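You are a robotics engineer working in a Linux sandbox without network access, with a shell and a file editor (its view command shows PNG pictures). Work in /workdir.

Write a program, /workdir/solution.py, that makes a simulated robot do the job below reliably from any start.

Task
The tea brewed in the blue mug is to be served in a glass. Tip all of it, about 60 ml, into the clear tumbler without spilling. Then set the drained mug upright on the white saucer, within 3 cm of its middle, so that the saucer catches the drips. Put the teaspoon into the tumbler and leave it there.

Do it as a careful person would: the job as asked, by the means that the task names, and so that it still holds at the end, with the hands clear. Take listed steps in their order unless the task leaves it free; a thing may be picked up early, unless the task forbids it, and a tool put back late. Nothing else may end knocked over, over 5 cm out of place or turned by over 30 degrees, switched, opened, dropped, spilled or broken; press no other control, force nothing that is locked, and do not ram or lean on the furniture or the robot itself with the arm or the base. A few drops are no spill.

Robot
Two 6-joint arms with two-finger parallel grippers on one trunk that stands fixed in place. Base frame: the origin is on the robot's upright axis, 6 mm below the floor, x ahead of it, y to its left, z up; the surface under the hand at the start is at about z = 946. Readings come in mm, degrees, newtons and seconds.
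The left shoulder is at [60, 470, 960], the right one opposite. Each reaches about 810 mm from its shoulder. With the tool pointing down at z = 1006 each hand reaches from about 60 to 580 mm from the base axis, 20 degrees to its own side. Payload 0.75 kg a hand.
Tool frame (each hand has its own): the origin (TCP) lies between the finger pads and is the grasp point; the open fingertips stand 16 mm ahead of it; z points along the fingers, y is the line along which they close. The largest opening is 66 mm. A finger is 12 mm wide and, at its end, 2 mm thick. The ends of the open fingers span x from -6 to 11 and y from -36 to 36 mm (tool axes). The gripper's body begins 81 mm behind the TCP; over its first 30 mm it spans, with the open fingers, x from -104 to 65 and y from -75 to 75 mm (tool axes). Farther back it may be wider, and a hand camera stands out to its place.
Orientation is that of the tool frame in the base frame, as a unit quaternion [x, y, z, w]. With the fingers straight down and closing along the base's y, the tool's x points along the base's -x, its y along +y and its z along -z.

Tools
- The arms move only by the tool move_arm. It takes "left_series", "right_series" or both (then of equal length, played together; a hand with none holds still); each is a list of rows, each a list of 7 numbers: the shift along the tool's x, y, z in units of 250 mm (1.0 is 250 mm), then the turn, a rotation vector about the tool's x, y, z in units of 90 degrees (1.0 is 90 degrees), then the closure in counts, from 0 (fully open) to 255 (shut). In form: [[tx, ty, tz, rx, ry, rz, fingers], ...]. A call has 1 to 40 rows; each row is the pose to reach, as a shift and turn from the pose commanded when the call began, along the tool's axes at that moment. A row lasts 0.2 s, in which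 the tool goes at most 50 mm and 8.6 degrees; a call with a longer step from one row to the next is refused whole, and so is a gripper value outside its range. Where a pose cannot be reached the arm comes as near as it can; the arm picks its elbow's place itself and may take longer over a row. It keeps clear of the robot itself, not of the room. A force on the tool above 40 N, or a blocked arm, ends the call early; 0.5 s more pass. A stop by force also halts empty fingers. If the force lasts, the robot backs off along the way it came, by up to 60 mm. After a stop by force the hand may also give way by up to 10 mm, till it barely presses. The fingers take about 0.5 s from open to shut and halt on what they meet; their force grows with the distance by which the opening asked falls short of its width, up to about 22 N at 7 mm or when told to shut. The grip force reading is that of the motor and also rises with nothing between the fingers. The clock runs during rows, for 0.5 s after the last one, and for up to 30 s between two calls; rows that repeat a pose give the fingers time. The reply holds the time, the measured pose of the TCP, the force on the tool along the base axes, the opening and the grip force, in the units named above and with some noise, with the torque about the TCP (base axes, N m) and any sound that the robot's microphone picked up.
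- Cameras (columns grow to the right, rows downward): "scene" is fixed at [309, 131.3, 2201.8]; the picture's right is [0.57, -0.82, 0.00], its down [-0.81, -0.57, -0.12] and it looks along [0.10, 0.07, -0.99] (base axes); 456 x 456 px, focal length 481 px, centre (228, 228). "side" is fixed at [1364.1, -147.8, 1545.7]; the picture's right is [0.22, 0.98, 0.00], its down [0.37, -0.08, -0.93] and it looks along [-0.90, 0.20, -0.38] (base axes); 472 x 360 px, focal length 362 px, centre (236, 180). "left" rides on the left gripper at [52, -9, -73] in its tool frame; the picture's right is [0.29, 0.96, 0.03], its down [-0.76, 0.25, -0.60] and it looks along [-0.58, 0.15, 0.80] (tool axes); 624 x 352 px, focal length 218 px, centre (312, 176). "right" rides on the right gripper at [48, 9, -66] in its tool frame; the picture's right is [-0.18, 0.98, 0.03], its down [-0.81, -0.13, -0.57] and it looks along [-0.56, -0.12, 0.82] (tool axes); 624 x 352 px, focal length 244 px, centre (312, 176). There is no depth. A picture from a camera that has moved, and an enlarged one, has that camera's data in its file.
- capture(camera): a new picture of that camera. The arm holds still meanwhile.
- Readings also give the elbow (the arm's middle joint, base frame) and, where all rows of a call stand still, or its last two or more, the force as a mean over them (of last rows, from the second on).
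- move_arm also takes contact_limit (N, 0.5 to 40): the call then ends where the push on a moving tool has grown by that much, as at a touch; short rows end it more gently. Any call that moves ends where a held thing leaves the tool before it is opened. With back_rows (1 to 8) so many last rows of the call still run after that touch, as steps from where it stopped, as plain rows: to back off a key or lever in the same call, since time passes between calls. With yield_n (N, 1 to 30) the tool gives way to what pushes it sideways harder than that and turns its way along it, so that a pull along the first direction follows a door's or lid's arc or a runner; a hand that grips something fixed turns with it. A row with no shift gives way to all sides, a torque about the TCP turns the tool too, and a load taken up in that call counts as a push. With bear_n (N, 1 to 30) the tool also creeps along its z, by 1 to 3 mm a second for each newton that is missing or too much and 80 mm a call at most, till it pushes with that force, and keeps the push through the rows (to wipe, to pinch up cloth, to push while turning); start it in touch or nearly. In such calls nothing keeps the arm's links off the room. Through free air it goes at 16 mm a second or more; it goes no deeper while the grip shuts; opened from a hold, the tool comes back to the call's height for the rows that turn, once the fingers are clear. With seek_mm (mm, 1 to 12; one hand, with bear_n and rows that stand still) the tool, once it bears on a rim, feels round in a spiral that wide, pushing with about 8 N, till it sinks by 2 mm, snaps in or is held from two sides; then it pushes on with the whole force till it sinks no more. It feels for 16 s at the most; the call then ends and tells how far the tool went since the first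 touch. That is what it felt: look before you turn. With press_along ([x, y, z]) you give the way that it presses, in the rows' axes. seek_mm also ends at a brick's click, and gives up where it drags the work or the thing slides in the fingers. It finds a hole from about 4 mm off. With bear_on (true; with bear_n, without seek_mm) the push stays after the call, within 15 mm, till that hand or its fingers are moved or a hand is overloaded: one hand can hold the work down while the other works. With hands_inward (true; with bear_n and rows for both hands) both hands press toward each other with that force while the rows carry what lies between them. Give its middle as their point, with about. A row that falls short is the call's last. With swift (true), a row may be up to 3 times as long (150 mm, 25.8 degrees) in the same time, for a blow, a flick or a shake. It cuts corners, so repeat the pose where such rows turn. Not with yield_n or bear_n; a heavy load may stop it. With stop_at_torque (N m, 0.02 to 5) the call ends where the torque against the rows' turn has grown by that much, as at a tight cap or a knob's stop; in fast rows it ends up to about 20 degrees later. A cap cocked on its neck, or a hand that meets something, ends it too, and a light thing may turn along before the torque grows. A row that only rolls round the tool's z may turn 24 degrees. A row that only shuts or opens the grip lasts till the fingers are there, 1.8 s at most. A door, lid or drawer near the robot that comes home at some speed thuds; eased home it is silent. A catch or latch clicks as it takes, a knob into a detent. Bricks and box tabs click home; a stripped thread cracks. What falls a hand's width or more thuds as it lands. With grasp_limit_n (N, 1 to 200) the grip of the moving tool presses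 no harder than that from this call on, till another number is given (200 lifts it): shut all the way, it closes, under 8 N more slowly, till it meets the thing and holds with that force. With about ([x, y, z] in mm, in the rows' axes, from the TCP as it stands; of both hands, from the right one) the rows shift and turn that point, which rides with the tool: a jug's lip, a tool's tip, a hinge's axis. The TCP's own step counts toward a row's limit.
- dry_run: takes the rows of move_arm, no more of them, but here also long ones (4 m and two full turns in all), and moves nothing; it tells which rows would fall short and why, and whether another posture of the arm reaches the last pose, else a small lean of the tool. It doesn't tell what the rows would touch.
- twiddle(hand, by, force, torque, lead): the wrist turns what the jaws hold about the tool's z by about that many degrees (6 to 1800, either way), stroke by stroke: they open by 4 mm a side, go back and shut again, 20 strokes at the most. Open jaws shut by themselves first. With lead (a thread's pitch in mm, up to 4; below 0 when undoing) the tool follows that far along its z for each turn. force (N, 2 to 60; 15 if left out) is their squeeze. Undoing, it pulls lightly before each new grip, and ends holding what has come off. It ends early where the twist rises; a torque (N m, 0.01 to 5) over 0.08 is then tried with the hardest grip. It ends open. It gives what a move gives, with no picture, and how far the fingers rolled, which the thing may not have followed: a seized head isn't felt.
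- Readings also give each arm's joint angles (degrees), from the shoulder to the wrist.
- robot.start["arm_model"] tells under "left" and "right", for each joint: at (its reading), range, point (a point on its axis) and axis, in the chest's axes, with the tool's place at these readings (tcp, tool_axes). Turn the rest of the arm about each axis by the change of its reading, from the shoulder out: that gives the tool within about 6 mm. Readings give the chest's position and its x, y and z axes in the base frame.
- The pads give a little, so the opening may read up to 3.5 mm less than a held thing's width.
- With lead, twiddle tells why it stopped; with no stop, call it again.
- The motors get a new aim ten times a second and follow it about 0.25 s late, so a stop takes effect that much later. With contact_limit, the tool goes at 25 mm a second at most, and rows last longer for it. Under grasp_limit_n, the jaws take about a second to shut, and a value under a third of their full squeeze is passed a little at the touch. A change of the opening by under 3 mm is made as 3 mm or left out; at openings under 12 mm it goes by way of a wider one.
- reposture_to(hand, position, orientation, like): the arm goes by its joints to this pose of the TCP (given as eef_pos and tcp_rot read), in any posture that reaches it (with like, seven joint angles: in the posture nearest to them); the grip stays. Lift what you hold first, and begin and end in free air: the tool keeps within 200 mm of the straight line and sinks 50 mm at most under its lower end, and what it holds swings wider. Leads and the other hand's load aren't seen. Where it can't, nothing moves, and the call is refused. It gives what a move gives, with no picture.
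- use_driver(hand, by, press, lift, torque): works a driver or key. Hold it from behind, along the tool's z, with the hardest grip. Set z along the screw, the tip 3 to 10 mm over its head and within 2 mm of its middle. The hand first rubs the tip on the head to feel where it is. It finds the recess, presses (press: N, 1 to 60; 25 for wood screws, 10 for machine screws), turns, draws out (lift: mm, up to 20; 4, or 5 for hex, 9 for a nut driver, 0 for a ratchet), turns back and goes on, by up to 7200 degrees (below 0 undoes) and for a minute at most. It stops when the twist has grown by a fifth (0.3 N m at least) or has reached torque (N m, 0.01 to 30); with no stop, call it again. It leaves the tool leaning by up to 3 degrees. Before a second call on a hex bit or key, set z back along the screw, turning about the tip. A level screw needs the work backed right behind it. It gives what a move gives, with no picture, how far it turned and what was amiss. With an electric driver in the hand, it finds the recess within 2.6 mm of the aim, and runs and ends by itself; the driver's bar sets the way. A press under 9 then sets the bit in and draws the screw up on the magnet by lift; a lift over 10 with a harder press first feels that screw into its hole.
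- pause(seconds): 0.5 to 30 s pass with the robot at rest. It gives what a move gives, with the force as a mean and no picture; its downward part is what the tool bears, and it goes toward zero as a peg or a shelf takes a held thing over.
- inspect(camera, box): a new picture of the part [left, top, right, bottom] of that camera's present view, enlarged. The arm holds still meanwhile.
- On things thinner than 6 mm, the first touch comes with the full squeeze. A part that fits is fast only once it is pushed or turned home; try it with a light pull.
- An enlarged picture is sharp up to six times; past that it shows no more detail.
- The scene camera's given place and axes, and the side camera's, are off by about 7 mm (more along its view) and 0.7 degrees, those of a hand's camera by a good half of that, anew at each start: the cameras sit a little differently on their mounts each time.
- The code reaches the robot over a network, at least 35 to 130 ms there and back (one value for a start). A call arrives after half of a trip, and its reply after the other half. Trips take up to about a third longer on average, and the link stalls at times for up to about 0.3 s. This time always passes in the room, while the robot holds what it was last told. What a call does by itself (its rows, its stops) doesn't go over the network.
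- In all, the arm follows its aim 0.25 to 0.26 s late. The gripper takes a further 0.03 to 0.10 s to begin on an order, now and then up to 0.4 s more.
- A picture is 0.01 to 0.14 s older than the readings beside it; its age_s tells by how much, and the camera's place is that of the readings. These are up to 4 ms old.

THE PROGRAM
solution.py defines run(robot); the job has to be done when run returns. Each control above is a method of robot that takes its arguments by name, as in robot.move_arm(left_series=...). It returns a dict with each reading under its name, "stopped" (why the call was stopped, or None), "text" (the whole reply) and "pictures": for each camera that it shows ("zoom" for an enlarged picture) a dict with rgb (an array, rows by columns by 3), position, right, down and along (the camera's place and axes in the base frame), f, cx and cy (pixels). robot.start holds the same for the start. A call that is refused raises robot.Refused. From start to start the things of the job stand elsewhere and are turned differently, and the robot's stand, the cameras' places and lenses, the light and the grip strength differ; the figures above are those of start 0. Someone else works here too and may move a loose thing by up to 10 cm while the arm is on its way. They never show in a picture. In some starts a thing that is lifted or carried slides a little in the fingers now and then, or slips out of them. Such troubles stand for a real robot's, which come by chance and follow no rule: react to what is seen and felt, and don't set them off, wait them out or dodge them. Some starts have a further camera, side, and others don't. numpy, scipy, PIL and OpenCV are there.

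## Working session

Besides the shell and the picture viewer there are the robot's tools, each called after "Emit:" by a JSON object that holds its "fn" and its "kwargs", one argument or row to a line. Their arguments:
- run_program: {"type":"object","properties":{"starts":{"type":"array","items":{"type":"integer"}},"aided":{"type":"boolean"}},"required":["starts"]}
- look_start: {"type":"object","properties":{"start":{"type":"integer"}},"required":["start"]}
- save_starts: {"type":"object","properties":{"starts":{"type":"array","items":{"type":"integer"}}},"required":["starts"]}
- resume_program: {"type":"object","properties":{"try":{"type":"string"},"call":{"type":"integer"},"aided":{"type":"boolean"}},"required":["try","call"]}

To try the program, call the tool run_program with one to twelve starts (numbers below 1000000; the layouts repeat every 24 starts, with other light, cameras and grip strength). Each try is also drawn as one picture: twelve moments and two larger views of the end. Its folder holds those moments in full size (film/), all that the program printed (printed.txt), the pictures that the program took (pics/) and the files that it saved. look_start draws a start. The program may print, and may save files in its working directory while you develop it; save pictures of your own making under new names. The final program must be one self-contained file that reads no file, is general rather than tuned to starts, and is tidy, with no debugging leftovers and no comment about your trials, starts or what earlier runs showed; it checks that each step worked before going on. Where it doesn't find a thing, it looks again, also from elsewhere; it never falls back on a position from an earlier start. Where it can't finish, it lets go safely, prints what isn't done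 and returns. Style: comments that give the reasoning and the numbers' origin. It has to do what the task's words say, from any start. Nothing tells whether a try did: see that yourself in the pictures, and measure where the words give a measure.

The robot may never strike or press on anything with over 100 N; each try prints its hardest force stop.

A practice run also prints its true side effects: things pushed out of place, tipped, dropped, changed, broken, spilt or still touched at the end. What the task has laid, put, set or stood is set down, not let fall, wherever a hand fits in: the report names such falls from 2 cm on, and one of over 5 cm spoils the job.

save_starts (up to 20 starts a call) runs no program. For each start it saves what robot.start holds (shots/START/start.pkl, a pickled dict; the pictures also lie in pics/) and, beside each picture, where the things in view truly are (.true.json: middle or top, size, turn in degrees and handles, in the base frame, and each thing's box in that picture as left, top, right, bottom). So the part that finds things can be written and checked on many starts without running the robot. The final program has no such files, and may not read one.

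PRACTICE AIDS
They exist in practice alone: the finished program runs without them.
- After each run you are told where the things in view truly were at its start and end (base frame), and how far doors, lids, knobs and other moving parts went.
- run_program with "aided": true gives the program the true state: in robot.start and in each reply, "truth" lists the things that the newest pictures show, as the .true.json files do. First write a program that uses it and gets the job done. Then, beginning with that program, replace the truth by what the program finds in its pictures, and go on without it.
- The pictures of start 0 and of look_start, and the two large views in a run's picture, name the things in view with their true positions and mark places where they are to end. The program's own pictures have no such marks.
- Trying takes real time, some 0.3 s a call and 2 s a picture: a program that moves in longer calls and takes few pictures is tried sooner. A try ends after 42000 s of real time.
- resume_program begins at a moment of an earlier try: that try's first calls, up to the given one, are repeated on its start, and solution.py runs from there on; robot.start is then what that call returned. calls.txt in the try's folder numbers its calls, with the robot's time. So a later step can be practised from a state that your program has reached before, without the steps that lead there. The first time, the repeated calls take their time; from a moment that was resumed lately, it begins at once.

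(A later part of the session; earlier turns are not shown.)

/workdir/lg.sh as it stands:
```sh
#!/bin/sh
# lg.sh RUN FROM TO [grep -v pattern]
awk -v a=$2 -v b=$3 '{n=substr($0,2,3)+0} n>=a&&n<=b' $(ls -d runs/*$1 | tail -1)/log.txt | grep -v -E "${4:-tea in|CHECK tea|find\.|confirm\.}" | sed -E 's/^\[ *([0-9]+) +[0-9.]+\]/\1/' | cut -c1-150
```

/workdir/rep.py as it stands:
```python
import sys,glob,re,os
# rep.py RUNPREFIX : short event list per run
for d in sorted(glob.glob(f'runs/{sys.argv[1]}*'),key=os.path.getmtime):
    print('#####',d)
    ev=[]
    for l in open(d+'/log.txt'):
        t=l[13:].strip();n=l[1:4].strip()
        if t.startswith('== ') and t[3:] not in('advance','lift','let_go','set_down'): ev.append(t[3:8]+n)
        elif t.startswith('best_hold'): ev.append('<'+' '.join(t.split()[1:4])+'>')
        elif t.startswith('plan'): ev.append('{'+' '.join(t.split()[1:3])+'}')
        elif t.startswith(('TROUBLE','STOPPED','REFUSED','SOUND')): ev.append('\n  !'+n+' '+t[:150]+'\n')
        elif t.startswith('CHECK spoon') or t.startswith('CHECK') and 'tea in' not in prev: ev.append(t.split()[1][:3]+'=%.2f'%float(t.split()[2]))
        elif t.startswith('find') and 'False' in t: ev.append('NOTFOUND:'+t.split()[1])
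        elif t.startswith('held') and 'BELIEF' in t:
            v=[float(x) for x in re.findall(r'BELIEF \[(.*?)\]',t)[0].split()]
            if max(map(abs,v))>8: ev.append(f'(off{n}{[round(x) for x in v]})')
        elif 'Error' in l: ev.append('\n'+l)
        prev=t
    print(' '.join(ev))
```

Emit:
{"fn": "run_program", "kwargs": {
  "starts": [44,68,36,60,33,43,47,26,40,31,42,25],
  "aided": true
}}

```text
start 44: the program ran to its end; ended at 293 s after 253 calls; force stops 0; side effects: none; picture: runs/035_start44/film.png
truly, at the start (base frame, mm): blue mug middle [710.0, -170.0, 996.0], turned -91.0 degrees; tumbler middle [586.0, 66.0, 995.0], turned 12.0 degrees; saucer middle [538.0, -181.0, 959.0], turned 162.0 degrees; teaspoon middle [445.0, 119.0, 956.0], turned -15.0 degrees; bamboo trivet middle [470.0, -477.0, 953.0], turned -100.0 degrees; milk jug middle [614.0, 542.0, 999.0], turned 76.0 degrees; sugar bowl lid middle [723.0, 479.0, 1025.0], turned -138.0 degrees
truly, at the end (base frame, mm): blue mug middle [518.0, -179.0, 1003.0], turned 178.0 degrees; tumbler middle [586.0, 66.0, 995.0], turned 12.0 degrees; saucer middle [538.0, -181.0, 959.0], turned 162.0 degrees; teaspoon middle [596.0, 56.0, 1016.0], turned 150.0 degrees; bamboo trivet middle [470.0, -477.0, 953.0], turned -100.0 degrees; milk jug middle [614.0, 542.0, 999.0], turned 76.0 degrees; sugar bowl lid middle [723.0, 479.0, 1025.0], turned -138.0 degrees
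truly, parts that move: near cable flap turns from 0 (shut) to 100 (open) degrees: -0 at the start, -0 to -0 on the way, -0 at the end; far cable flap turns from 0 (shut) to 100 (open) degrees: -0 at the start, -0 to -0 on the way, -0 at the end
Done.
clock 292.9 calls 253

start 68: the program ran to its end; ended at 318 s after 270 calls; force stops 0; side effects: none; picture: runs/035_start68/film.png
truly, at the start (base frame, mm): blue mug middle [710.0, -170.0, 996.0], turned -91.0 degrees; tumbler middle [586.0, 66.0, 995.0], turned 12.0 degrees; saucer middle [538.0, -181.0, 959.0], turned 162.0 degrees; teaspoon middle [445.0, 119.0, 956.0], turned -15.0 degrees; bamboo trivet middle [470.0, -477.0, 953.0], turned -100.0 degrees; milk jug middle [614.0, 542.0, 999.0], turned 76.0 degrees; sugar bowl lid middle [723.0, 479.0, 1025.0], turned -138.0 degrees
truly, at the end (base frame, mm): blue mug middle [529.0, -195.0, 1003.0], turned -120.0 degrees; tumbler middle [587.0, 66.0, 995.0], turned 12.0 degrees; saucer middle [538.0, -181.0, 959.0], turned 162.0 degrees; teaspoon middle [597.0, 58.0, 1016.0], turned 153.0 degrees; bamboo trivet middle [470.0, -477.0, 953.0], turned -100.0 degrees; milk jug middle [614.0, 542.0, 999.0], turned 76.0 degrees
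truly, parts that move: near cable flap turns from 0 (shut) to 100 (open) degrees: -0 at the start, -0 to -0 on the way, -0 at the end; far cable flap turns from 0 (shut) to 100 (open) degrees: -0 at the start, -0 to -0 on the way, -0 at the end
Trouble: the left arm cannot go that way
Done.
clock 317.2 calls 270

start 36: the program ran to its end; ended at 249 s after 210 calls; force stops 0; side effects: none; picture: runs/035_start36/film.png
truly, at the start (base frame, mm): blue mug middle [695.0, -179.0, 991.0], turned -94.0 degrees; tumbler middle [620.0, 87.0, 990.0], turned 73.0 degrees; saucer middle [413.0, -181.0, 954.0], turned 109.0 degrees; teaspoon middle [472.0, 152.0, 951.0], turned 86.0 degrees; bamboo trivet middle [459.0, -568.0, 948.0], turned -65.0 degrees; milk jug middle [649.0, 586.0, 994.0], turned 61.0 degrees
truly, at the end (base frame, mm): blue mug middle [409.0, -192.0, 998.0], turned -109.0 degrees; tumbler middle [620.0, 87.0, 990.0], turned 73.0 degrees; saucer middle [413.0, -181.0, 954.0], turned 109.0 degrees; teaspoon middle [626.0, 76.0, 1011.0], turned 123.0 degrees; bamboo trivet middle [459.0, -568.0, 948.0], turned -65.0 degrees; milk jug middle [649.0, 586.0, 994.0], turned 61.0 degrees
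truly, parts that move: near cable flap turns from 0 (shut) to 100 (open) degrees: -0 at the start, -0 to -0 on the way, -0 at the end; far cable flap turns from 0 (shut) to 100 (open) degrees: -0 at the start, -0 to -0 on the way, -0 at the end
Done.
clock 248.2 calls 210

start 60: the program ran to its end; ended at 313 s after 276 calls; force stops 0; side effects: none; picture: runs/035_start60/film.png
truly, at the start (base frame, mm): blue mug middle [695.0, -179.0, 991.0], turned -94.0 degrees; tumbler middle [620.0, 87.0, 990.0], turned 73.0 degrees; saucer middle [413.0, -181.0, 954.0], turned 109.0 degrees; teaspoon middle [472.0, 152.0, 951.0], turned 86.0 degrees; bamboo trivet middle [459.0, -568.0, 948.0], turned -65.0 degrees; milk jug middle [649.0, 586.0, 994.0], turned 61.0 degrees
truly, at the end (base frame, mm): blue mug middle [432.0, -186.0, 998.0], turned -16.0 degrees; tumbler middle [620.0, 87.0, 990.0], turned 73.0 degrees; saucer middle [413.0, -181.0, 954.0], turned 109.0 degrees; teaspoon middle [627.0, 77.0, 1011.0], turned 124.0 degrees; bamboo trivet middle [459.0, -568.0, 948.0], turned -65.0 degrees; milk jug middle [649.0, 586.0, 994.0], turned 61.0 degrees
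truly, parts that move: near cable flap turns from 0 (shut) to 100 (open) degrees: -0 at the start, -0 to -0 on the way, -0 at the end; far cable flap turns from 0 (shut) to 100 (open) degrees: -0 at the start, -0 to -0 on the way, -0 at the end
Trouble: the left hand does not see the mug where it should be
Done.
clock 312.1 calls 276

start 33: the program ran to its end; ended at 155 s after 124 calls; force stops 0; side effects: none; picture: runs/035_start33/film.png
truly, at the start (base frame, mm): blue mug middle [663.0, -91.0, 980.0], turned -77.0 degrees; tumbler middle [515.0, 117.0, 979.0], turned 51.0 degrees; saucer middle [454.0, -138.0, 943.0], turned 112.0 degrees; teaspoon middle [490.0, 289.0, 940.0], turned 136.0 degrees; bamboo trivet middle [514.0, -480.0, 937.0], turned -75.0 degrees; milk jug middle [610.0, 585.0, 983.0], turned 152.0 degrees
truly, at the end (base frame, mm): blue mug middle [439.0, -155.0, 988.0], turned -100.0 degrees; tumbler middle [515.0, 117.0, 979.0], turned 51.0 degrees; saucer middle [454.0, -138.0, 943.0], turned 112.0 degrees; teaspoon middle [523.0, 107.0, 1000.0], turned 125.0 degrees; bamboo trivet middle [514.0, -480.0, 937.0], turned -75.0 degrees; milk jug middle [610.0, 585.0, 983.0], turned 152.0 degrees
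truly, parts that move: near cable flap turns from 0 (shut) to 100 (open) degrees: -0 at the start, -0 to -0 on the way, -0 at the end; far cable flap turns from 0 (shut) to 100 (open) degrees: -0 at the start, -0 to -0 on the way, -0 at the end
Done.
clock 154.6 calls 124

start 43: the program ran to its end; ended at 218 s after 176 calls; force stops 0; side effects: none; picture: runs/035_start43/film.png
truly, at the start (base frame, mm): blue mug middle [648.0, -266.0, 997.0], turned -79.0 degrees; tumbler middle [616.0, -145.0, 995.0], turned 137.0 degrees; saucer middle [402.0, -190.0, 959.0], turned -166.0 degrees; teaspoon middle [450.0, 116.0, 956.0], turned 72.0 degrees; bamboo trivet middle [459.0, -552.0, 953.0], turned -93.0 degrees
truly, at the end (base frame, mm): blue mug middle [416.0, -202.0, 1003.0], turned -52.0 degrees; tumbler middle [616.0, -145.0, 995.0], turned 137.0 degrees; saucer middle [402.0, -190.0, 959.0], turned -166.0 degrees; teaspoon middle [629.0, -145.0, 1016.0], turned -172.0 degrees; bamboo trivet middle [459.0, -552.0, 953.0], turned -93.0 degrees
truly, parts that move: near cable flap turns from 0 (shut) to 100 (open) degrees: -0 at the start, -0 to -0 on the way, -0 at the end; far cable flap turns from 0 (shut) to 100 (open) degrees: -0 at the start, -0 to -0 on the way, -0 at the end
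Done.
clock 216.9 calls 176

start 47: the program ran to its end; ended at 277 s after 235 calls; force stops 0; side effects: none; picture: runs/035_start47/film.png
truly, at the start (base frame, mm): blue mug middle [617.0, -306.0, 996.0], turned -85.0 degrees; tumbler middle [666.0, -161.0, 995.0], turned -111.0 degrees; saucer middle [381.0, -297.0, 959.0], turned 127.0 degrees; teaspoon middle [512.0, 163.0, 956.0], turned -45.0 degrees; bamboo trivet middle [405.0, -647.0, 953.0], turned -99.0 degrees
truly, at the end (base frame, mm): blue mug middle [375.0, -313.0, 1002.0], turned -119.0 degrees; tumbler middle [666.0, -161.0, 995.0], turned -111.0 degrees; saucer middle [381.0, -297.0, 959.0], turned 127.0 degrees; teaspoon middle [675.0, -152.0, 1016.0], turned -131.0 degrees; bamboo trivet middle [405.0, -647.0, 953.0], turned -99.0 degrees
truly, parts that move: near cable flap turns from 0 (shut) to 100 (open) degrees: -0 at the start, -0 to -0 on the way, -0 at the end; far cable flap turns from 0 (shut) to 100 (open) degrees: -0 at the start, -0 to -0 on the way, -0 at the end
Trouble: the mug is no longer where it was
Done.
clock 276.9 calls 235

start 26: the program ran to its end; ended at 350 s after 387 calls; force stops 0; side effects: none; picture: runs/035_start26/film.png
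truly, at the start (base frame, mm): blue mug middle [721.0, -164.0, 989.0], turned -91.0 degrees; tumbler middle [469.0, 118.0, 988.0], turned 150.0 degrees; saucer middle [582.0, -173.0, 952.0], turned -177.0 degrees; teaspoon middle [535.0, 309.0, 949.0], turned -180.0 degrees; bamboo trivet middle [428.0, -533.0, 946.0], turned -137.0 degrees
truly, at the end (base frame, mm): blue mug middle [575.0, -191.0, 995.0], turned -109.0 degrees; tumbler middle [469.0, 118.0, 988.0], turned 150.0 degrees; saucer middle [582.0, -173.0, 952.0], turned -177.0 degrees; teaspoon middle [474.0, 107.0, 1009.0], turned 108.0 degrees; bamboo trivet middle [428.0, -533.0, 946.0], turned -137.0 degrees
truly, parts that move: near cable flap turns from 0 (shut) to 100 (open) degrees: -0 at the start, -0 to -0 on the way, -0 at the end; far cable flap turns from 0 (shut) to 100 (open) degrees: -0 at the start, -0 to -0 on the way, -0 at the end
Trouble: the spoon has slipped out of the jaws
Trouble: the left arm stopped in row 1 (left hand): the held thing left the tool; the commanded pose is now the measured one
Trouble: the spoon is not to be seen
Trouble: the spoon is not to be seen
Trouble: the spoon is not to be seen
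Trouble: the spoon is not to be seen
Not done: put the spoon into the tumbler
clock 349.7 calls 387

start 40: the program ran to its end; ended at 159 s after 124 calls; force stops 0; side effects: none; picture: runs/035_start40/film.png
truly, at the start (base frame, mm): blue mug middle [731.0, -163.0, 988.0], turned -79.0 degrees; tumbler middle [593.0, 21.0, 987.0], turned -5.0 degrees; saucer middle [444.0, 6.0, 951.0], turned 2.0 degrees; teaspoon middle [524.0, 209.0, 948.0], turned 103.0 degrees; bamboo trivet middle [520.0, -404.0, 945.0], turned -53.0 degrees
truly, at the end (base frame, mm): blue mug middle [435.0, -10.0, 994.0], turned -100.0 degrees; tumbler middle [593.0, 21.0, 987.0], turned -5.0 degrees; saucer middle [444.0, 6.0, 951.0], turned 2.0 degrees; teaspoon middle [599.0, 6.0, 1009.0], turned 144.0 degrees; bamboo trivet middle [520.0, -404.0, 945.0], turned -53.0 degrees
truly, parts that move: near cable flap turns from 0 (shut) to 100 (open) degrees: -0 at the start, -0 to -0 on the way, -0 at the end; far cable flap turns from 0 (shut) to 100 (open) degrees: -0 at the start, -0 to -0 on the way, -0 at the end
Done.
clock 158.2 calls 124

start 31: the program ran to its end; ended at 228 s after 202 calls; force stops 0; side effects: none; picture: runs/035_start31/film.png
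truly, at the start (base frame, mm): blue mug middle [613.0, -10.0, 980.0], turned -94.0 degrees; tumbler middle [477.0, 93.0, 979.0], turned 96.0 degrees; saucer middle [490.0, -40.0, 943.0], turned -17.0 degrees; teaspoon middle [518.0, 240.0, 940.0], turned 141.0 degrees; bamboo trivet middle [469.0, -358.0, 937.0], turned -118.0 degrees
truly, at the end (base frame, mm): blue mug middle [489.0, -59.0, 987.0], turned -88.0 degrees; tumbler middle [477.0, 93.0, 979.0], turned 96.0 degrees; saucer middle [490.0, -40.0, 943.0], turned -17.0 degrees; teaspoon middle [489.0, 90.0, 1000.0], turned 178.0 degrees; bamboo trivet middle [469.0, -358.0, 937.0], turned -118.0 degrees
truly, parts that move: near cable flap turns from 0 (shut) to 100 (open) degrees: -0 at the start, -0 to -0 on the way, -0 at the end; far cable flap turns from 0 (shut) to 100 (open) degrees: -0 at the start, -0 to -0 on the way, -0 at the end
Trouble: the left hand does not see the spoon where it should be
Done.
clock 226.9 calls 202

start 42: the program ran to its end; ended at 136 s after 122 calls; force stops 0; side effects: none; picture: runs/035_start42/film.png
truly, at the start (base frame, mm): blue mug middle [670.0, 111.0, 994.0], turned -97.0 degrees; tumbler middle [603.0, 386.0, 992.0], turned 102.0 degrees; saucer middle [412.0, 142.0, 956.0], turned -95.0 degrees; teaspoon middle [602.0, 484.0, 953.0], turned 32.0 degrees; bamboo trivet middle [494.0, -260.0, 951.0], turned -50.0 degrees
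truly, at the end (base frame, mm): blue mug middle [414.0, 123.0, 1000.0], turned -88.0 degrees; tumbler middle [603.0, 386.0, 992.0], turned 102.0 degrees; saucer middle [412.0, 142.0, 956.0], turned -95.0 degrees; teaspoon middle [615.0, 385.0, 1014.0], turned 174.0 degrees; bamboo trivet middle [494.0, -260.0, 951.0], turned -50.0 degrees
truly, parts that move: near cable flap turns from 0 (shut) to 100 (open) degrees: -0 at the start, -0 to -0 on the way, -0 at the end; far cable flap turns from 0 (shut) to 100 (open) degrees: -0 at the start, -0 to -0 on the way, -0 at the end
Done.
clock 135.2 calls 122

start 25: the program ran to its end; ended at 193 s after 172 calls; force stops 0; side effects: none; picture: runs/035_start25/film.png
truly, at the start (base frame, mm): blue mug middle [544.0, -25.0, 979.0], turned -78.0 degrees; tumbler middle [537.0, 158.0, 978.0], turned 82.0 degrees; saucer middle [358.0, -39.0, 942.0], turned 72.0 degrees; teaspoon middle [517.0, 267.0, 939.0], turned -131.0 degrees; bamboo trivet middle [412.0, -430.0, 936.0], turned -69.0 degrees; milk jug middle [601.0, 636.0, 982.0], turned 132.0 degrees
truly, at the end (base frame, mm): blue mug middle [348.0, -52.0, 986.0], turned -130.0 degrees; tumbler middle [537.0, 158.0, 978.0], turned 82.0 degrees; saucer middle [358.0, -39.0, 942.0], turned 72.0 degrees; teaspoon middle [550.0, 161.0, 999.0], turned 173.0 degrees; bamboo trivet middle [412.0, -430.0, 936.0], turned -69.0 degrees; sugar bowl lid middle [724.0, 481.0, 1008.0], turned -119.0 degrees
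truly, parts that move: near cable flap turns from 0 (shut) to 100 (open) degrees: -0 at the start, -0 to -0 on the way, -0 at the end; far cable flap turns from 0 (shut) to 100 (open) degrees: -0 at the start, -0 to -0 on the way, -0 at the end
Done.
clock 192.4 calls 172
```

```bash
cd /workdir && python3 rep.py 035 | cut -c1-220 | head -120; wc -l src/*
```

```text
##### runs/035_start33
surve0 <11.93 right 1> <2.59 right 1> take6 (off26[8, 0, -1]) (off27[15, 5, -5]) {5.8 1.0} {5.71 0.0} pour30 tea=0.27 {6.47 0.09722322915491877} {6.25 0.09722322915491877} stand46 surve65 <3.32 left 1> <1.38 left 1> take
##### runs/035_start40
surve0 <7.38 right 1> <8.65 right 1> take6 (off26[13, 2, -3]) (off27[12, 3, -3]) {5.98 1.0} {7.56 0.0} pour30 (off34[9, -5, -10]) tea=0.23 {3.38 0.0} {2.96 0.5} stand46 surve67 <7.78 left 1> <6.98 left 1> take73 {6.54 1.
##### runs/035_start42
surve0 <5.13 left 1> <5.96 left 1> take6 {0.46 1.0} pour30 tea=0.27 {1.26 0.0} stand46 surve65 <2.67 left 1> take71 {1.35 1.0} (off101[-10, -3, 1]) put_i101 (off102[-11, -4, 1]) (off104[-11, -4, 2]) (off106[-10, -2, 1]) 
##### runs/035_start25
surve0 <inf None> <2.48 right 1> take6 (off26[9, 4, 1]) {inf 1.0} {1.98 0.5} put_a27 surve44 <0.69 left 1> take50 {0.8 1.0} pour74 tea=0.24 {0.84 0.0} stand90 surve115 <1.99 left 1> take121 {1.01 1.0} put_i151 surve167 s
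##### runs/035_start43
surve0 <1.56 right 1> take6 (off26[10, 6, 2]) {1.37 1.0} pour29 tea=0.30 {0.61 0.5} stand45 surve66 <8.13 right 1> <4.6 right 1> take72 {inf 1.0} {2.43 1.0} put_a103 surve118 <1.36 right 1> take124 {1.29 1.0} put_i155 su
##### runs/035_start31
surve0 <3.17 right 1> <3.73 right 1> take6 (off26[11, -6, 0]) (off27[13, -4, 1]) {1.39 1.0} pour30 tea=0.13 {1.67 0.5} stand46 surve65 <8.06 left 1> <1.41 left 1> take71 
  !85 TROUBLE in take the left hand does not see the spoon where it should be
 surve89 <37.46 left 1> <1.89 left 1> take95 {inf 1.0} {1.36 1.0} put_a124 (off125[3, 5, 10]) surve142 <1.55 left 1> take148 {1.2 1.0} put_i181 surve197 spo=0.57 leave202
##### runs/035_start36
surve0 <inf None> <7.94 right 1> take6 {inf 1.0} {7.44 0.5} put_a27 surve43 <4.19 left 1> <7.39 right 1> take49 (off70[19, -5, 0]) {3.74 1.0} {5.86 0.5} (off73[9, -1, 2]) pour73 (off74[9, -1, 2]) (off81[2, -3, 9]) (off84
##### runs/035_start60
surve0 <inf None> <4.29 right 1> take6 (off27[14, 3, 2]) {inf 1.0} {4.0 0.5} put_a28 surve46 <3.39 left 1> <3.82 right 1> take52 
  !59 TROUBLE in take the left hand does not see the mug where it should be
 surve63 <4.21 left 1> <5.38 left 1> take69 (off89[12, -2, 0]) {12.86 1.0} {6.54 0.0} put_a90 surve105 <5.05 left 1> <5.59 right 1> take111 {4.24 1.0} {6.78 0.0} pour136 tea=0.20 {10.13 1.0} {1.92 0.0} put_a150 surve167 
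##### runs/035_start44
surve0 <14.87 right 1> <8.16 right 1> take6 (off26[9, 0, -1]) (off27[12, 2, 1]) {inf 1.0} {7.26 1.0} put_a28 surve44 <3.61 left 1> <7.57 left 1> take50 {5.11 1.0} {8.16 0.0} pour73 tea=0.27 {inf 0.0} {10.17 0.0} put_a87 
##### runs/035_start47
surve0 <1.93 right 1> take6 (off26[14, 9, 0]) {4.16 1.0} {3.78 0.5} pour29 tea=0.36 {inf 0.264740960110574} {10.43 0.264740960110574} put_a43 surve57 <0.63 right 1> take63 
  !70 TROUBLE in confirm the mug is no longer where it was
 surve74 <1.47 right 1> take80 {0.42 1.0} stand103 surve124 <inf None> <8.2 left 1> take130 {inf 1.0} {7.76 1.0} put_a158 (off159[-1, 10, 3]) surve176 <4.2 right 1> <7.52 right 1> take182 {3.41 1.0} {8.49 1.0} (off214[-3
##### runs/035_start26
surve0 <6.81 right 1> <7.26 right 1> take6 (off27[11, 5, 0]) {1.81 1.0} pour30 (off34[-1, 1, 9]) (off41[1, 0, 8]) tea=0.27 {1.76 0.5} stand46 surve65 <6.57 left 1> <1.4 left 1> take71 {inf 1.0} {1.28 1.0} put_a101 surve1
  !154 TROUBLE in carry the spoon has slipped out of the jaws
 recov154 
  !155 STOPPED move_arm stopped in row 1 (left hand): the held thing left the tool; the commanded pose is now the measured one
 surve157 NOTFOUND:spoon NOTFOUND:spoon NOTFOUND:spoon 
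  !203 TROUBLE in advance the spoon is not to be seen
 surve203 NOTFOUND:spoon NOTFOUND:spoon NOTFOUND:spoon 
  !249 TROUBLE in advance the spoon is not to be seen
 surve249 NOTFOUND:spoon NOTFOUND:spoon NOTFOUND:spoon 
  !295 TROUBLE in advance the spoon is not to be seen
 surve295 NOTFOUND:spoon NOTFOUND:spoon NOTFOUND:spoon 
  !341 TROUBLE in advance the spoon is not to be seen
 surve341 NOTFOUND:spoon NOTFOUND:spoon NOTFOUND:spoon leave387
##### runs/035_start68
surve0 <inf None> <8.9 right 1> take6 (off26[14, 2, 1]) (off27[15, 4, 1]) {inf 1.0} {7.45 1.0} put_a28 surve43 <3.73 left 1> <7.48 left 1> take49 (off69[12, -5, 0]) {3.85 1.0} {7.16 0.5} (off72[16, 0, 2]) pour72 (off73[1
  !82 TROUBLE in carry the left arm cannot go that way
 recov83 surve84 {4.56 1.0} {12.04 0.19312946463530156} pour90 tea=0.24 {inf 0.2957179128524462} {36.9 0.2957179128524462} put_a104 surve119 <inf None> <1.49 left 1> take125 (off146[10, -4, 1]) {inf 0.0} {1.07 0.5} put_a
  150 src/p1_base.py
  363 src/p2_vision.py
  328 src/p3_arm.py
  172 src/p4_table.py
  320 src/p5_plan.py
  437 src/p6_job.py
 1770 total
```

```bash
cd /workdir && cat src/p6_job*
```

```text
# ---------------------------------------------------------------- handling a thing
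Plan = namedtuple('Plan', 'cost way path righting')


class Hands:
    """Takes, carries and sets down one thing at a time."""

    def __init__(self, table, planner):
        self.table, self.planner = table, planner
        self.hold = None
        self.aloft = False      # whether the held thing has been lifted to its carrying height
        self.righting = 1.0     # the share of the slip's turn that the hand makes up for

    def actual(self):
        """The hold as it is, with the slip."""
        arm, _, grip = self.hold
        turned, sits = (arm.slip(share * arm.error) @ inv(grip.tool) for share in (self.righting, 1.0))
        return self.hold._replace(grip=grip._replace(tool=inv(placed(turned, sits))))

    def carried(self):
        """Where the held thing is believed to be."""
        return self.hold.arm.pose @ inv(self.actual().grip.tool)

    def plan(self, goals):
        """The best plan for the held thing. Righting it fully can put the hand's camera on the table,
        so it may be set down aslant; it then comes upright by itself."""
        plans = []
        slip = np.linalg.norm(self.hold.arm.error[12:])
        # On its edge the mug would fall over from 38 degrees on.
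        least = max(1 - 26 / max(slip, 1), 0)
        for self.righting in np.linspace(least, 1, 3) if goals[0].rights_itself and slip > 3 else (1.0,):
            cost, way, path = self.planner.onward(self.actual(), self.carried(), goals)
            plans.append(Plan(cost + ((1 - self.righting) * slip / 12) ** 2, way, path, self.righting))
        return min(plans, key=first)

    def set_out(self, plan):
        self.righting = plan.righting
        self.carry(plan.way)

    # ------------------------------------------------------------ looking
    def sight_ahead(self, arm, name):
        """Correct the arm by a thing on the table that its camera shows. Returns whether it did."""
        view, look, place = arm.view(), LOOKS[name], self.table.places[name]
        self.table.confirm(name)
        sight = view.trace(look[0], place)[0].mean(0) - view.pose[:3, 3]
        reach = 8 + 3 * arm.scatter()
        poses = np.array([shift(*(share * reach * unit(sight))) @ place for share in np.linspace(-0.7, 0.7, 7)])
        guesses = [view.search(look, poses @ turn('z', yaw), reach * view.f / np.linalg.norm(sight), 2.0)[0][1]
                   for yaw in (0, -4, 4)]
        fit = max((view.fit(look, guess, [8, 8, 8, 3, 3, 4], 6) for guess in guesses),
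                  key=lambda fit: fit.support * fit.in_view)
        if fit.in_view < 0.2 or fit.support < {'mug': 0.55, 'spoon': 0.5}[name]:
            # The arm may be farther off than was thought, so the next look searches more widely.
            arm.doubt[6:9, 6:9] += 4.0 ** 2 * np.eye(3)
            return False
        believed = arm.pose
        arm.learn(lambda error: believed @ inv(arm.links(error)[2]) @ place, fit, view, [0.7, 0.7, 0.7, 1.5, 1.5, 2])
        return True

    def sight_mug(self):
        """Correct arm and slip by where the overhead camera shows the held mug. Returns the picture."""
        arm, _, grip = self.hold

        def expect(error):
            return arm.links(error)[2] @ arm.slip(error) @ inv(grip.tool)

        pose = believed = expect(arm.error)
        view = self.table.zoom((pose @ shift(z=60))[:3, 3], 120, arm)
        # The glaze is 0.3 and more bluer than the table. Shadows reach 0.2, and the dark fingers 0.45.
        blue, dark = view.excess('blue'), view.excess('dark')
        likeness = np.clip((blue - 0.23) / 0.12, -1, 1) * ((dark < 0.6) | (blue < 0.03) | (blue > 0.47))
        pivot = shift(*grip.tool[:3, 3])
        for reach, angles in ((20, (range(-24, 25, 8), range(-16, 17, 8), (-10, 0, 10))),
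                              (6, [(-4, 0, 4)] * 2 + [range(-8, 9, 4)]), (4, [(-2, 0, 2)] * 3)):
            turned = [pose @ nudged(pivot, np.array([0, 0, 0, *a])) @ inv(pivot) for a in itertools.product(*angles)]
            pose = view.cover(likeness, mug_patches, turned, reach, believed)[1]
        # Counted from the rim's middle, a tilt leaves the plainest edges where they are.
        rim = shift(z=MUG_H)
        fit = view.fit(counted_from(rim, LOOKS['mug']), pose @ rim, [5, 5, 5, 2, 2, 3], 3)
        if fit.in_view > 0.35 and fit.support > 0.45:
            # A foot that hides under the rim gives no edge, but the filled shape has shown the tilt.
            fit.information[3:, 3:] += (np.eye(3) - np.outer(pose[:3, 2], pose[:3, 2])) / 4.0 ** 2
            arm.allow_slip([1.5, 0.5, 1.5, 2, 3, 2])
            arm.learn(lambda error: expect(error) @ rim, fit, view, [1, 1, 1, 1.5, 1.5, 2])
        return view

    def sight_fingers(self, arm):
        """Correct the arm by where the overhead camera shows its fingers, unless the hand hides them."""
        view = self.table.zoom(arm.pose[:3, 3], 90, arm)
        # They are about 1.0 darker than the table, the tea 0.5.
        likeness = np.clip((view.excess('dark') - 0.7) / 0.15, -1, 1)
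        turned = [nudged(arm.pose, np.array([0, 0, 0, 0, 0, yaw])) for yaw in range(-8, 9, 2)]
        agreement, pose = view.cover(likeness, finger_patches(arm.width), turned, 25, arm.pose)
        spine = [finger_corners(side, arm.width, s)[4:].mean(0) for side in (-1, 1) for s in range(8, 50, 4)]
        plain = values_at((likeness > 0) & (view.hidden == 0), view.project(apply(pose, np.array(spine))))
        if agreement > 0.55 and plain.mean() > 0.7:
            # This gives their place across the line of sight to about 3 mm, and nothing else.
            sight = unit((pose - view.pose)[:3, 3])
            information = np.pad(np.eye(3) - np.outer(sight, sight), (0, 3)) / 3.0 ** 2
            arm.learn(lambda error: arm.links(error)[2], Fit(pose, information, 1.0, agreement), view, np.ones(6))

    # ------------------------------------------------------------ acting
    def approach(self, hold):
        """Bring the open jaws to 30 mm before the grip, looking on the way. Returns the pose ahead."""
        arm, branch, grip = hold
        top, high, low, near, entry = way_in(arm, self.table.places[grip.name] @ grip.entry)
        arm.way_back = []
        arm.swing_to(top, branch)
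        arm.way_back = [top]
        seen = False
        for station in (high, low, near, entry @ shift(z=-30)):
            arm.go([station], 70.0)
            arm.way_back.insert(0, station)
            # From afar one good look will do. Close by, a thing that isn't seen may have been moved.
            seen = self.sight_ahead(arm, grip.name) or (seen and station is low)
            if not seen and station is not high:
                raise Trouble(f'the {arm.side} hand does not see the {grip.name} where it should be')
            if station is low:
                arm.set_opening(grip.opening)
        return entry

    def take(self, hold):
        arm, _, grip = hold
        entry = self.approach(hold)
        place = as_gripped(grip, self.table.places[grip.name])
        if grip.name == 'spoon':
            # The handle is 3 mm high, so the tips have to be on the table. Slanted jaws leave it as they close.
            arm.settle(shift(z=12) @ entry, 1.5)
            arm.touch_down(shift(z=12) @ entry)
            arm.set_opening(LOOSE)
            arm.touch_down(shift(z=arm.pose[2, 3] - entry[2, 3]) @ entry)
            arm.error[8] += np.clip(entry[2, 3] - arm.pose[2, 3], -5, 5)
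        else:
            arm.settle(entry @ shift(z=-26), 1.5)
            arm.go([entry], 30.0)
            arm.opening = LOOSE
            arm.go([place @ grip.tool], 15.0, touching=True)
        arm.set_opening(0.0)
        arm.wait(0.5)
        if not grip.widths[0] < arm.width < grip.widths[1]:
            width = arm.width
            arm.set_opening(grip.opening)
            raise Trouble(f'the jaws shut to {width:.1f} mm, which is not the {grip.name}')
        self.hold, self.righting = hold, 1.0
        balls = CARRIED[grip.name]
        arm.cargo = np.c_[apply(inv(grip.tool), balls[:, :3]), balls[:, 3]]
        arm.allow_slip([2, 1, 2, 6, 6, 6], anew=True)
        self.lift(place)

    def lift(self, place):
        arm, _, grip = self.hold
        _, drawn, lifted = self.planner.lift_off(self.hold, place)
        if apart(drawn, place) > 1:
            self.carry([drawn], 25.0, touching=True)
        arm.bear(float(grip.name == 'mug'))
        self.carry([lifted], 40.0)
        if self.carried()[2, 3] < lifted[2, 3] - 12:
            raise Trouble(f'the {arm.side} arm does not get the {grip.name} up')
        self.aloft = True
        if grip.name == 'mug':
            self.sight_mug()

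    def carry(self, poses, speed=90.0, spin=25.0, touching=False):
        arm, _, grip = self.actual()
        arm.go(np.asarray(poses) @ grip.tool, speed, spin, touching)
        if arm.width < EMPTY:
            raise Trouble(f'the {grip.name} has slipped out of the jaws')

    def set_down(self, place):
        arm, _, grip = self.actual()
        above = shift(z=12) @ place @ grip.tool
        arm.settle(above, 2.0, 40.0)
        arm.touch_down(above)
        self.let_go()

    def let_go(self):
        arm, _, grip = self.hold
        self.aloft = False
        # The arm would spring up by the weight that it no longer bears.
        arm.bear(0.0)
        out = arm.pose
        if grip.name == 'mug' and grip.firm:
            # With the grip eased, the hand goes along as the mug comes upright on its foot.
            slant = np.radians(tilt_of(out @ arm.slip(arm.error) @ inv(grip.tool)))
            out = self.carried() @ grip.tool @ inv(arm.slip(self.righting * arm.error))
            out = shift(z=-MUG_FOOT_R * np.sin(slant)) @ out
            arm.squeeze = 3.0
            arm.go([out], 10.0, touching=True)
        for _ in range(3):
            arm.set_opening(LOOSE + 2)
            arm.go([out @ shift(z=-45)], 30.0)
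            # Jaws that shut on nothing show that the thing has stayed behind.
            arm.set_opening(0.0)
            if arm.width < EMPTY:
                self.forget(way_in(arm, out)[2::-1])
                arm.retire()
                return
            arm.set_opening(LOOSE)
            out = shift(z=out[2, 3] - arm.pose[2, 3] - 4) @ arm.pose
            arm.go([out], 15.0, touching=True)
        raise Trouble(f'the {grip.name} does not come off the fingers')

    def forget(self, way_back):
        """Note that the hand is empty."""
        arm = self.hold.arm
        arm.bear(0.0)
        arm.squeeze, arm.cargo, arm.way_back = FIRM, np.zeros((0, 4)), list(way_back)
        self.hold, self.aloft = None, False

    def put_aside(self, plan):
        if not plan.way:
            raise Trouble(f'there is no way on with the {self.hold.grip.name}')
        self.set_out(plan)
        if self.hold.grip.name == 'mug':
            self.sight_mug()
        self.set_down(plan.path[-1])

    def recover(self, again):
        """After trouble, bring a held thing to where it is safe. again: that did not help last time."""
        arm, _, grip = self.hold
        if arm.width < EMPTY:
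            back = arm.pose @ shift(z=-35)
            self.forget([back, overhead(arm, back)])
        elif not self.aloft:
            if arm.load:
                # The shoulder may be weaker than was thought; the next plan asks less of it.
                arm.strength -= 0.08
            if not arm.opening:
                arm.touch_down(arm.pose)
            self.let_go()
        elif again or grip.name == 'spoon':
            arm.go([shift(z=max(TABLE + 220 - arm.pose[2, 3], 0)) @ arm.pose, overhead(arm, arm.pose)], 50.0)
        else:
            self.carry([shift(z=max(TABLE + CARRY - self.carried()[2, 3], 0)) @ self.carried()], 40.0)


# ---------------------------------------------------------------- the job
Step = namedtuple('Step', 'text thing target goal action done')


def tea_shows(view, vessel):
    """How much browner than the picture as a whole a vessel's inside is. The line of sight through
    the axis at half height passes the rim and meets the tea wherever the vessel stands."""
    brown = view.shade('brown')
    spots = [(x, y, 55.0) for x in range(-8, 9, 2) for y in range(-8, 9, 2)]
    return float(np.median(values_at(brown, view.project(apply(vessel, np.array(spots))))) - np.median(brown))


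def spoon_shows(before, now):
    """Whether a bar has come to lie across the glass between two fits of it. The spoon rests with
    its tip in the corner of the floor and its handle on the rim opposite, 36 degrees from upright."""
    handle = np.linspace((0, 0, 48), (54, 0, 120), 30)
    lines = apply(turn('z', np.arange(0, 360, 3.0)), handle)
    colours = [values_at(cv2.GaussianBlur(np.log(fit.view.rgb.astype(np.float32) + 12), (0, 0), 1.5),
                         fit.view.project(apply(fit.pose, lines))) for fit in (before, now)]
    change = colours[1] - colours[0]
    shares = (np.abs(change - np.median(change, (0, 1))).max(2) > 0.1).mean(1)
    return float(shares.max() - np.median(shares))


class Job:
    ROUNDS, PATIENCE = 24, 6    # steps, detours and retries in all, and troubles in a row

    def __init__(self, robot):
        self.robot = robot
        self.arms = [Arm(robot, side) for side in ('left', 'right')]
        self.table = Table(robot, self.arms)
        self.planner = Planner(self.table, self.arms)
        self.hands = Hands(self.table, self.planner)
        self.unseen = list(LOOKS)
        self.pours, self.drained = 0, False
        self.without_spoon, self.spoon_in_glass = None, False
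        self.steps = [
            Step('tip the tea into the tumbler', 'mug', 'glass', pouring, self.pour, lambda: self.drained),
            Step('set the mug on the saucer', 'mug', 'saucer', onto_saucer, self.stand_on_saucer, self.on_saucer),
            Step('put the spoon into the tumbler', 'spoon', 'glass', into_glass, self.put_in_glass,
                 lambda: self.spoon_in_glass)]

    # ------------------------------------------------------------ finding the things
    def search(self, views):
        for name in list(self.unseen):
            if name == 'spoon' and self.without_spoon and 'glass' not in self.unseen:
                self.spoon_in_glass = spoon_shows(self.without_spoon, self.table.fits['glass']) > 0.3
            if name == 'spoon' and self.spoon_in_glass:
                self.table.places.pop(name, None)
                self.unseen.remove(name)
            elif self.table.find(name, views):
                self.unseen.remove(name)

    def survey(self):
        """Find all things anew. What isn't found may lie under an arm, so then the arms swing to
        either side, and all other cameras help to look."""
        table, hold = self.table, self.hands.hold
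        self.unseen = [name for name in LOOKS if not hold or name != hold.grip.name]
        table.whole = table.capture('scene')
        self.search([table.whole])
        if self.unseen:
            tops = [overhead(arm, arm.pose) for arm in self.arms]
            for outward in (40, -30):
                for arm, top in zip(self.arms, tops):
                    swing = standing(arm.shoulder, outward * np.sign(arm.shoulder[1])) @ shift(*-arm.shoulder)
                    if outward > 0 or not hold:
                        arm.way_back = []
                        arm.go([top, swing @ top], 80.0)
                self.search([table.capture(camera) for camera in ('scene', 'side')
                             if camera in self.robot.start['pictures']] + [arm.view() for arm in self.arms])
                if not self.unseen:
                    break
            self.retire()
        if table.places and not table.bare:
            table.level()
        if table.places and not hold:
            table.chart()

    def retire(self):
        for arm in self.arms:
            if not self.hands.hold or arm is not self.hands.hold.arm:
                arm.retire()

    # ------------------------------------------------------------ the steps
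    def pour(self, path):
        hands, arm = self.hands, self.hands.hold.arm
        tools = path @ hands.actual().grip.tool
        try:
            # Up to 55 degrees nothing runs out; till then the aim is checked and mended.
            for begin, end in ((0, 1), (1, 4), (4, 5)):
                hands.carry(path[begin:end], 60.0, 15.0)
                hands.sight_mug()
                self.table.confirm('glass')
                tools[end:] = path[end:] @ hands.actual().grip.tool
            hands.carry(path[4:5], 30.0, 10.0)
            # Then briskly: a trickle would cling to the mug's wall and break into drops that splash.
            hands.carry(path[5:], 120.0, 30.0)
            arm.wait(5.0)
            self.pours += 1
        finally:
            # The hand goes back the way it came, which is known to be free.
            if arm.width > EMPTY:
                passed = max(np.sum(POUR[:, 0] < tilt_of(hands.carried())), 1)
                arm.go(tools[:passed][::-1], 60.0, 20.0)
        view = hands.sight_mug()
        # Tea reads about 0.7 and the wet floor under 0.4. If it is still there, it is tipped once more.
        self.drained = tea_shows(view, hands.carried()) < 0.5 or self.pours >= 2

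    def stand_on_saucer(self, path):
        for station in (path[0], shift(z=20) @ path[-1]):
            self.hands.carry([station], 40.0)
            self.hands.sight_mug()
            self.table.confirm('saucer')
        self.hands.set_down(path[-1])

    def on_saucer(self):
        """The task allows 30 mm; 8 of them are kept for the error of the measurement."""
        places = self.table.places
        held = self.hands.hold and self.hands.hold.grip.name == 'mug'
        return not held and not {'mug', 'saucer'} & set(self.unseen) and apart(places['mug'], places['saucer']) < 22

    def put_in_glass(self, path):
        hands = self.hands
        self.without_spoon = self.table.fits['glass']
        for station in path[:2]:
            hands.carry([station], 50.0)
            hands.sight_fingers(hands.hold.arm)
            self.table.confirm('glass')
        hands.carry(path[1:], 30.0)
        hands.let_go()

    def advance(self, steps):
        """Do the first of the steps, or move its thing to where it can be done."""
        step, hands, planner, places = steps[0], self.hands, self.planner, self.table.places
        name = step.thing
        for needed in (name, step.target):
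            if needed in self.unseen:
                raise Trouble(f'the {needed} is not to be seen')
        goals = [s.goal(places[s.target]) for s in steps if s.thing == name and s.target in places]
        if not hands.hold:
            cost, hold = planner.best_hold(name, places[name], goals)
            if cost > planner.REGRIP:
                detour, mover = planner.best_hold(name, places[name], [planner.better_places(name, goals)])
                hold = mover if detour + planner.REGRIP < cost else hold
            if not hold:
                raise Trouble(f'no hand can reach the {name}')
            # It stays on this list unless it works.
            planner.failed.append(hold)
            hands.take(hold)
            planner.failed.pop()
        plan = hands.plan(goals)
        if plan.cost > planner.REGRIP:
            detour = hands.plan([planner.better_places(name, goals)])
            if detour.cost + planner.REGRIP <= plan.cost:
                hands.put_aside(detour)
                return
        self.table.confirm(step.target)
        hands.set_out(plan)
        step.action(plan.path)

    def work(self):
        """Go on with the first step that the pictures don't show as done."""
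        troubles = 0
        for _ in range(self.ROUNDS):
            try:
                if troubles and self.hands.hold:
                    self.hands.recover(troubles > 1)
                if troubles or not self.hands.hold:
                    self.retire()
                    self.survey()
                steps = [step for step in self.steps if not step.done()]
                if not steps or troubles >= self.PATIENCE:
                    return
                self.advance(steps)
                troubles = 0
            except (Trouble, self.robot.Refused) as trouble:
                print('Trouble:', trouble)
                troubles += 1

    def leave(self):
        """Set down what is still held, on bare table if there is a way there, and take the hands away."""
        hands = self.hands
        if hands.hold:
            plan = hands.plan([setting_down(self.planner.bare_places(hands.hold.grip.name))])
            if plan.way:
                hands.put_aside(plan)
            else:
                hands.righting = 0.0
                hands.set_down(shift(z=TABLE - hands.carried()[2, 3]) @ upright(hands.carried()))
        self.retire()


def run(robot):
    job = Job(robot)
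    for part in (job.work, job.leave):
        try:
            part()
        except (Trouble, robot.Refused) as trouble:
            print('Trouble:', trouble)
    undone = [step.text for step in job.steps if not step.done()]
    print('Not done: ' + '; '.join(undone) if undone else 'Done.')
```

```bash
cd /workdir && ./lg.sh 035_start26 135 170 | cut -c1-220 | head -90; ls runs/035_start26 | head -30
```

```text
135   fit 51 approach.sight_ahead v0.55 s0.87 detail [-7.5 4.1 15.3 -0.4 -2.0 0.9]
135   fit 51 approach.sight_ahead v0.53 s0.91 detail [-2.3 6.5 11.8 -1.2 -0.8 4.0]
135   fit 51 approach.sight_ahead v0.55 s0.89 detail [-6.6 6.5 11.6 0.1 -2.6 -2.6]
135   learn left d [0.3 0.1 0 0 0 -0.1] res [1.1 -0.5 -1.4 0 -2.6 1.3] slip  sc 2.4
136  move l 2 at [437 359 983] off [0.4 0.4 -0.8 0 0.5 -0.1] q [-2 6 101 -27 77 105] w 28.2 
138   fit 53 approach.sight_ahead v0.50 s0.96 detail [-8.0 1.6 13.1 0 -2.0 1.3]
138   fit 53 approach.sight_ahead v0.51 s0.98 detail [-9.0 2.8 15.8 -0.8 -1.4 4.5]
138   fit 53 approach.sight_ahead v0.52 s0.98 detail [-5.6 6.6 9.5 0.5 -2.6 -2.1]
138   learn left d [0.2 -0.1 0.4 0 0 -0.1] res [1.4 -0.4 -1.8 0.5 -2.6 1.8] slip  sc 2.1
139  move l 3 at [434 346 970] off [-0.5 0.6 0.3 0.1 0.3 -0.5] q [-4 6 103 -28 74 104] w 28.2 
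140  move l 2 at [435 345 966] off [0.6 0 0.1 0.2 0.4 -0.3] q [-5 7 104 -28 73 104] w 28.2 T
141  move l 2 at [434 345 963] off [-0.1 -0.5 1.4 -0.1 0.2 -0.3] q [-5 7 104 -28 72 105] w 28.2 T
142  move l 3 at [435 345 958] off [0.8 -0.6 0.8 0 0.4 -0.1] q [-5 7 105 -28 72 105] w 28.2 T
143  move l 3 at [436 344 957] off [1.5 -1.0 3.7 -0.4 0.1 -0.1] q [-4 7 105 -29 71 106] w 27.8 T
144  move l 4 at [436 344 957] off [2.1 -0.7 7.4 -0.6 -0.4 0.3] q [-4 7 105 -29 70 106] w 28.5 T
146    TRUTH teaspoon [414, 327, 949] -123 13 [938, 959] [[424, 344, 949]]
146  open 16.0 16.3
147  move l 2 at [437 343 957] off [2.4 -1.9 3.9 -0.6 -0.5 0.1] q [-4 7 105 -29 71 106] w 16.0 T
148  move l 4 at [437 343 957] off [2.8 -1.8 7.8 -0.7 -0.5 0.4] q [-4 7 105 -29 70 106] w 16.3 T
150    TRUTH teaspoon [419, 325, 953] -108 86 [931, 975] [[424, 343, 951]]
150  open 0.0 1.6
151 == lift
152    TRUTH teaspoon [421, 325, 991] -108 88 [968, 1014] [[426, 343, 993]]
152  move l 6 at [439 344 1004] off [3.1 -1.0 1.3 -0.4 -0.5 0.2] q [-5 5 99 -28 78 101] w 1.6 
152   held spoon [435.0 317.7 993.5] tilt 0.6 yaw -98.3 TRUE-BELIEF [-1.6 0.3 -4.5] TIP [-10 3 -12]
152 plan 0.93 1.0 (2, '[499 111 1011]')
154    TRUTH teaspoon [508, 123, 1119] 161 108 [1050, 1189] [[515, 120, 1137]]
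154  move l 26 at [483 112 1161] off [-0.2 0.7 -2.1 -0.3 -0.1 0.5] q [-55 15 65 47 68 120] w 0.0 
154 TROUBLE in carry the spoon has slipped out of the jaws
154 == recover
155    TRUTH teaspoon [474, 107, 1009] 108 54 [948, 1070] [[478, 95, 1024]]
155 STOPPED move_arm stopped in row 1 (left hand): the held thing left the tool; the commanded pose is now the measured one
156  move l 5 at [484 111 1162] off [29.0 -0.4 -19.4 -0.1 -0.1 0.1] q [-55 15 65 47 68 120] w 0.0 
157  swing l at [300 470 1158] off [-0.4 0.2 0.5 0.4 -0.7 -0.3] q [0 -23 93 2 108 2]
157 == survey
159 find saucer ('[595.6 -181.0 940.0]', '0.0', 'above', '3.0')
160 find glass ('[481.6 110.9 940.0]', '0', 'above', '0.3')
162 find mug ('[593.8 -181.8 946.0]', '-108.8', 'above', '5.8')
165 find spoon False
166  move l 13 at [245 625 1178] off [1.4 0.3 -2.5 -0.5 0.7 -0.2] q [42 -20 87 2 112 4] w 0.0 
167  move r 13 at [250 -625 1177] off [6.4 -0.6 -2.9 0.6 0.8 0.3] q [-41 -20 87 -1 113 3] w 65.9 
calls.txt
f001.jpg
f002.jpg
f003.jpg
f004.jpg
f005.jpg
f006.jpg
f007.jpg
f008.jpg
f009.jpg
f010.jpg
f011.jpg
f012.jpg
f013.jpg
f014.jpg
f015.jpg
f016.jpg
f017.jpg
f018.jpg
f019.jpg
f020.jpg
f021.jpg
f022.jpg
f023.jpg
f024.jpg
f025.jpg
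f026.jpg
f027.jpg
f028.jpg
f029.jpg
```

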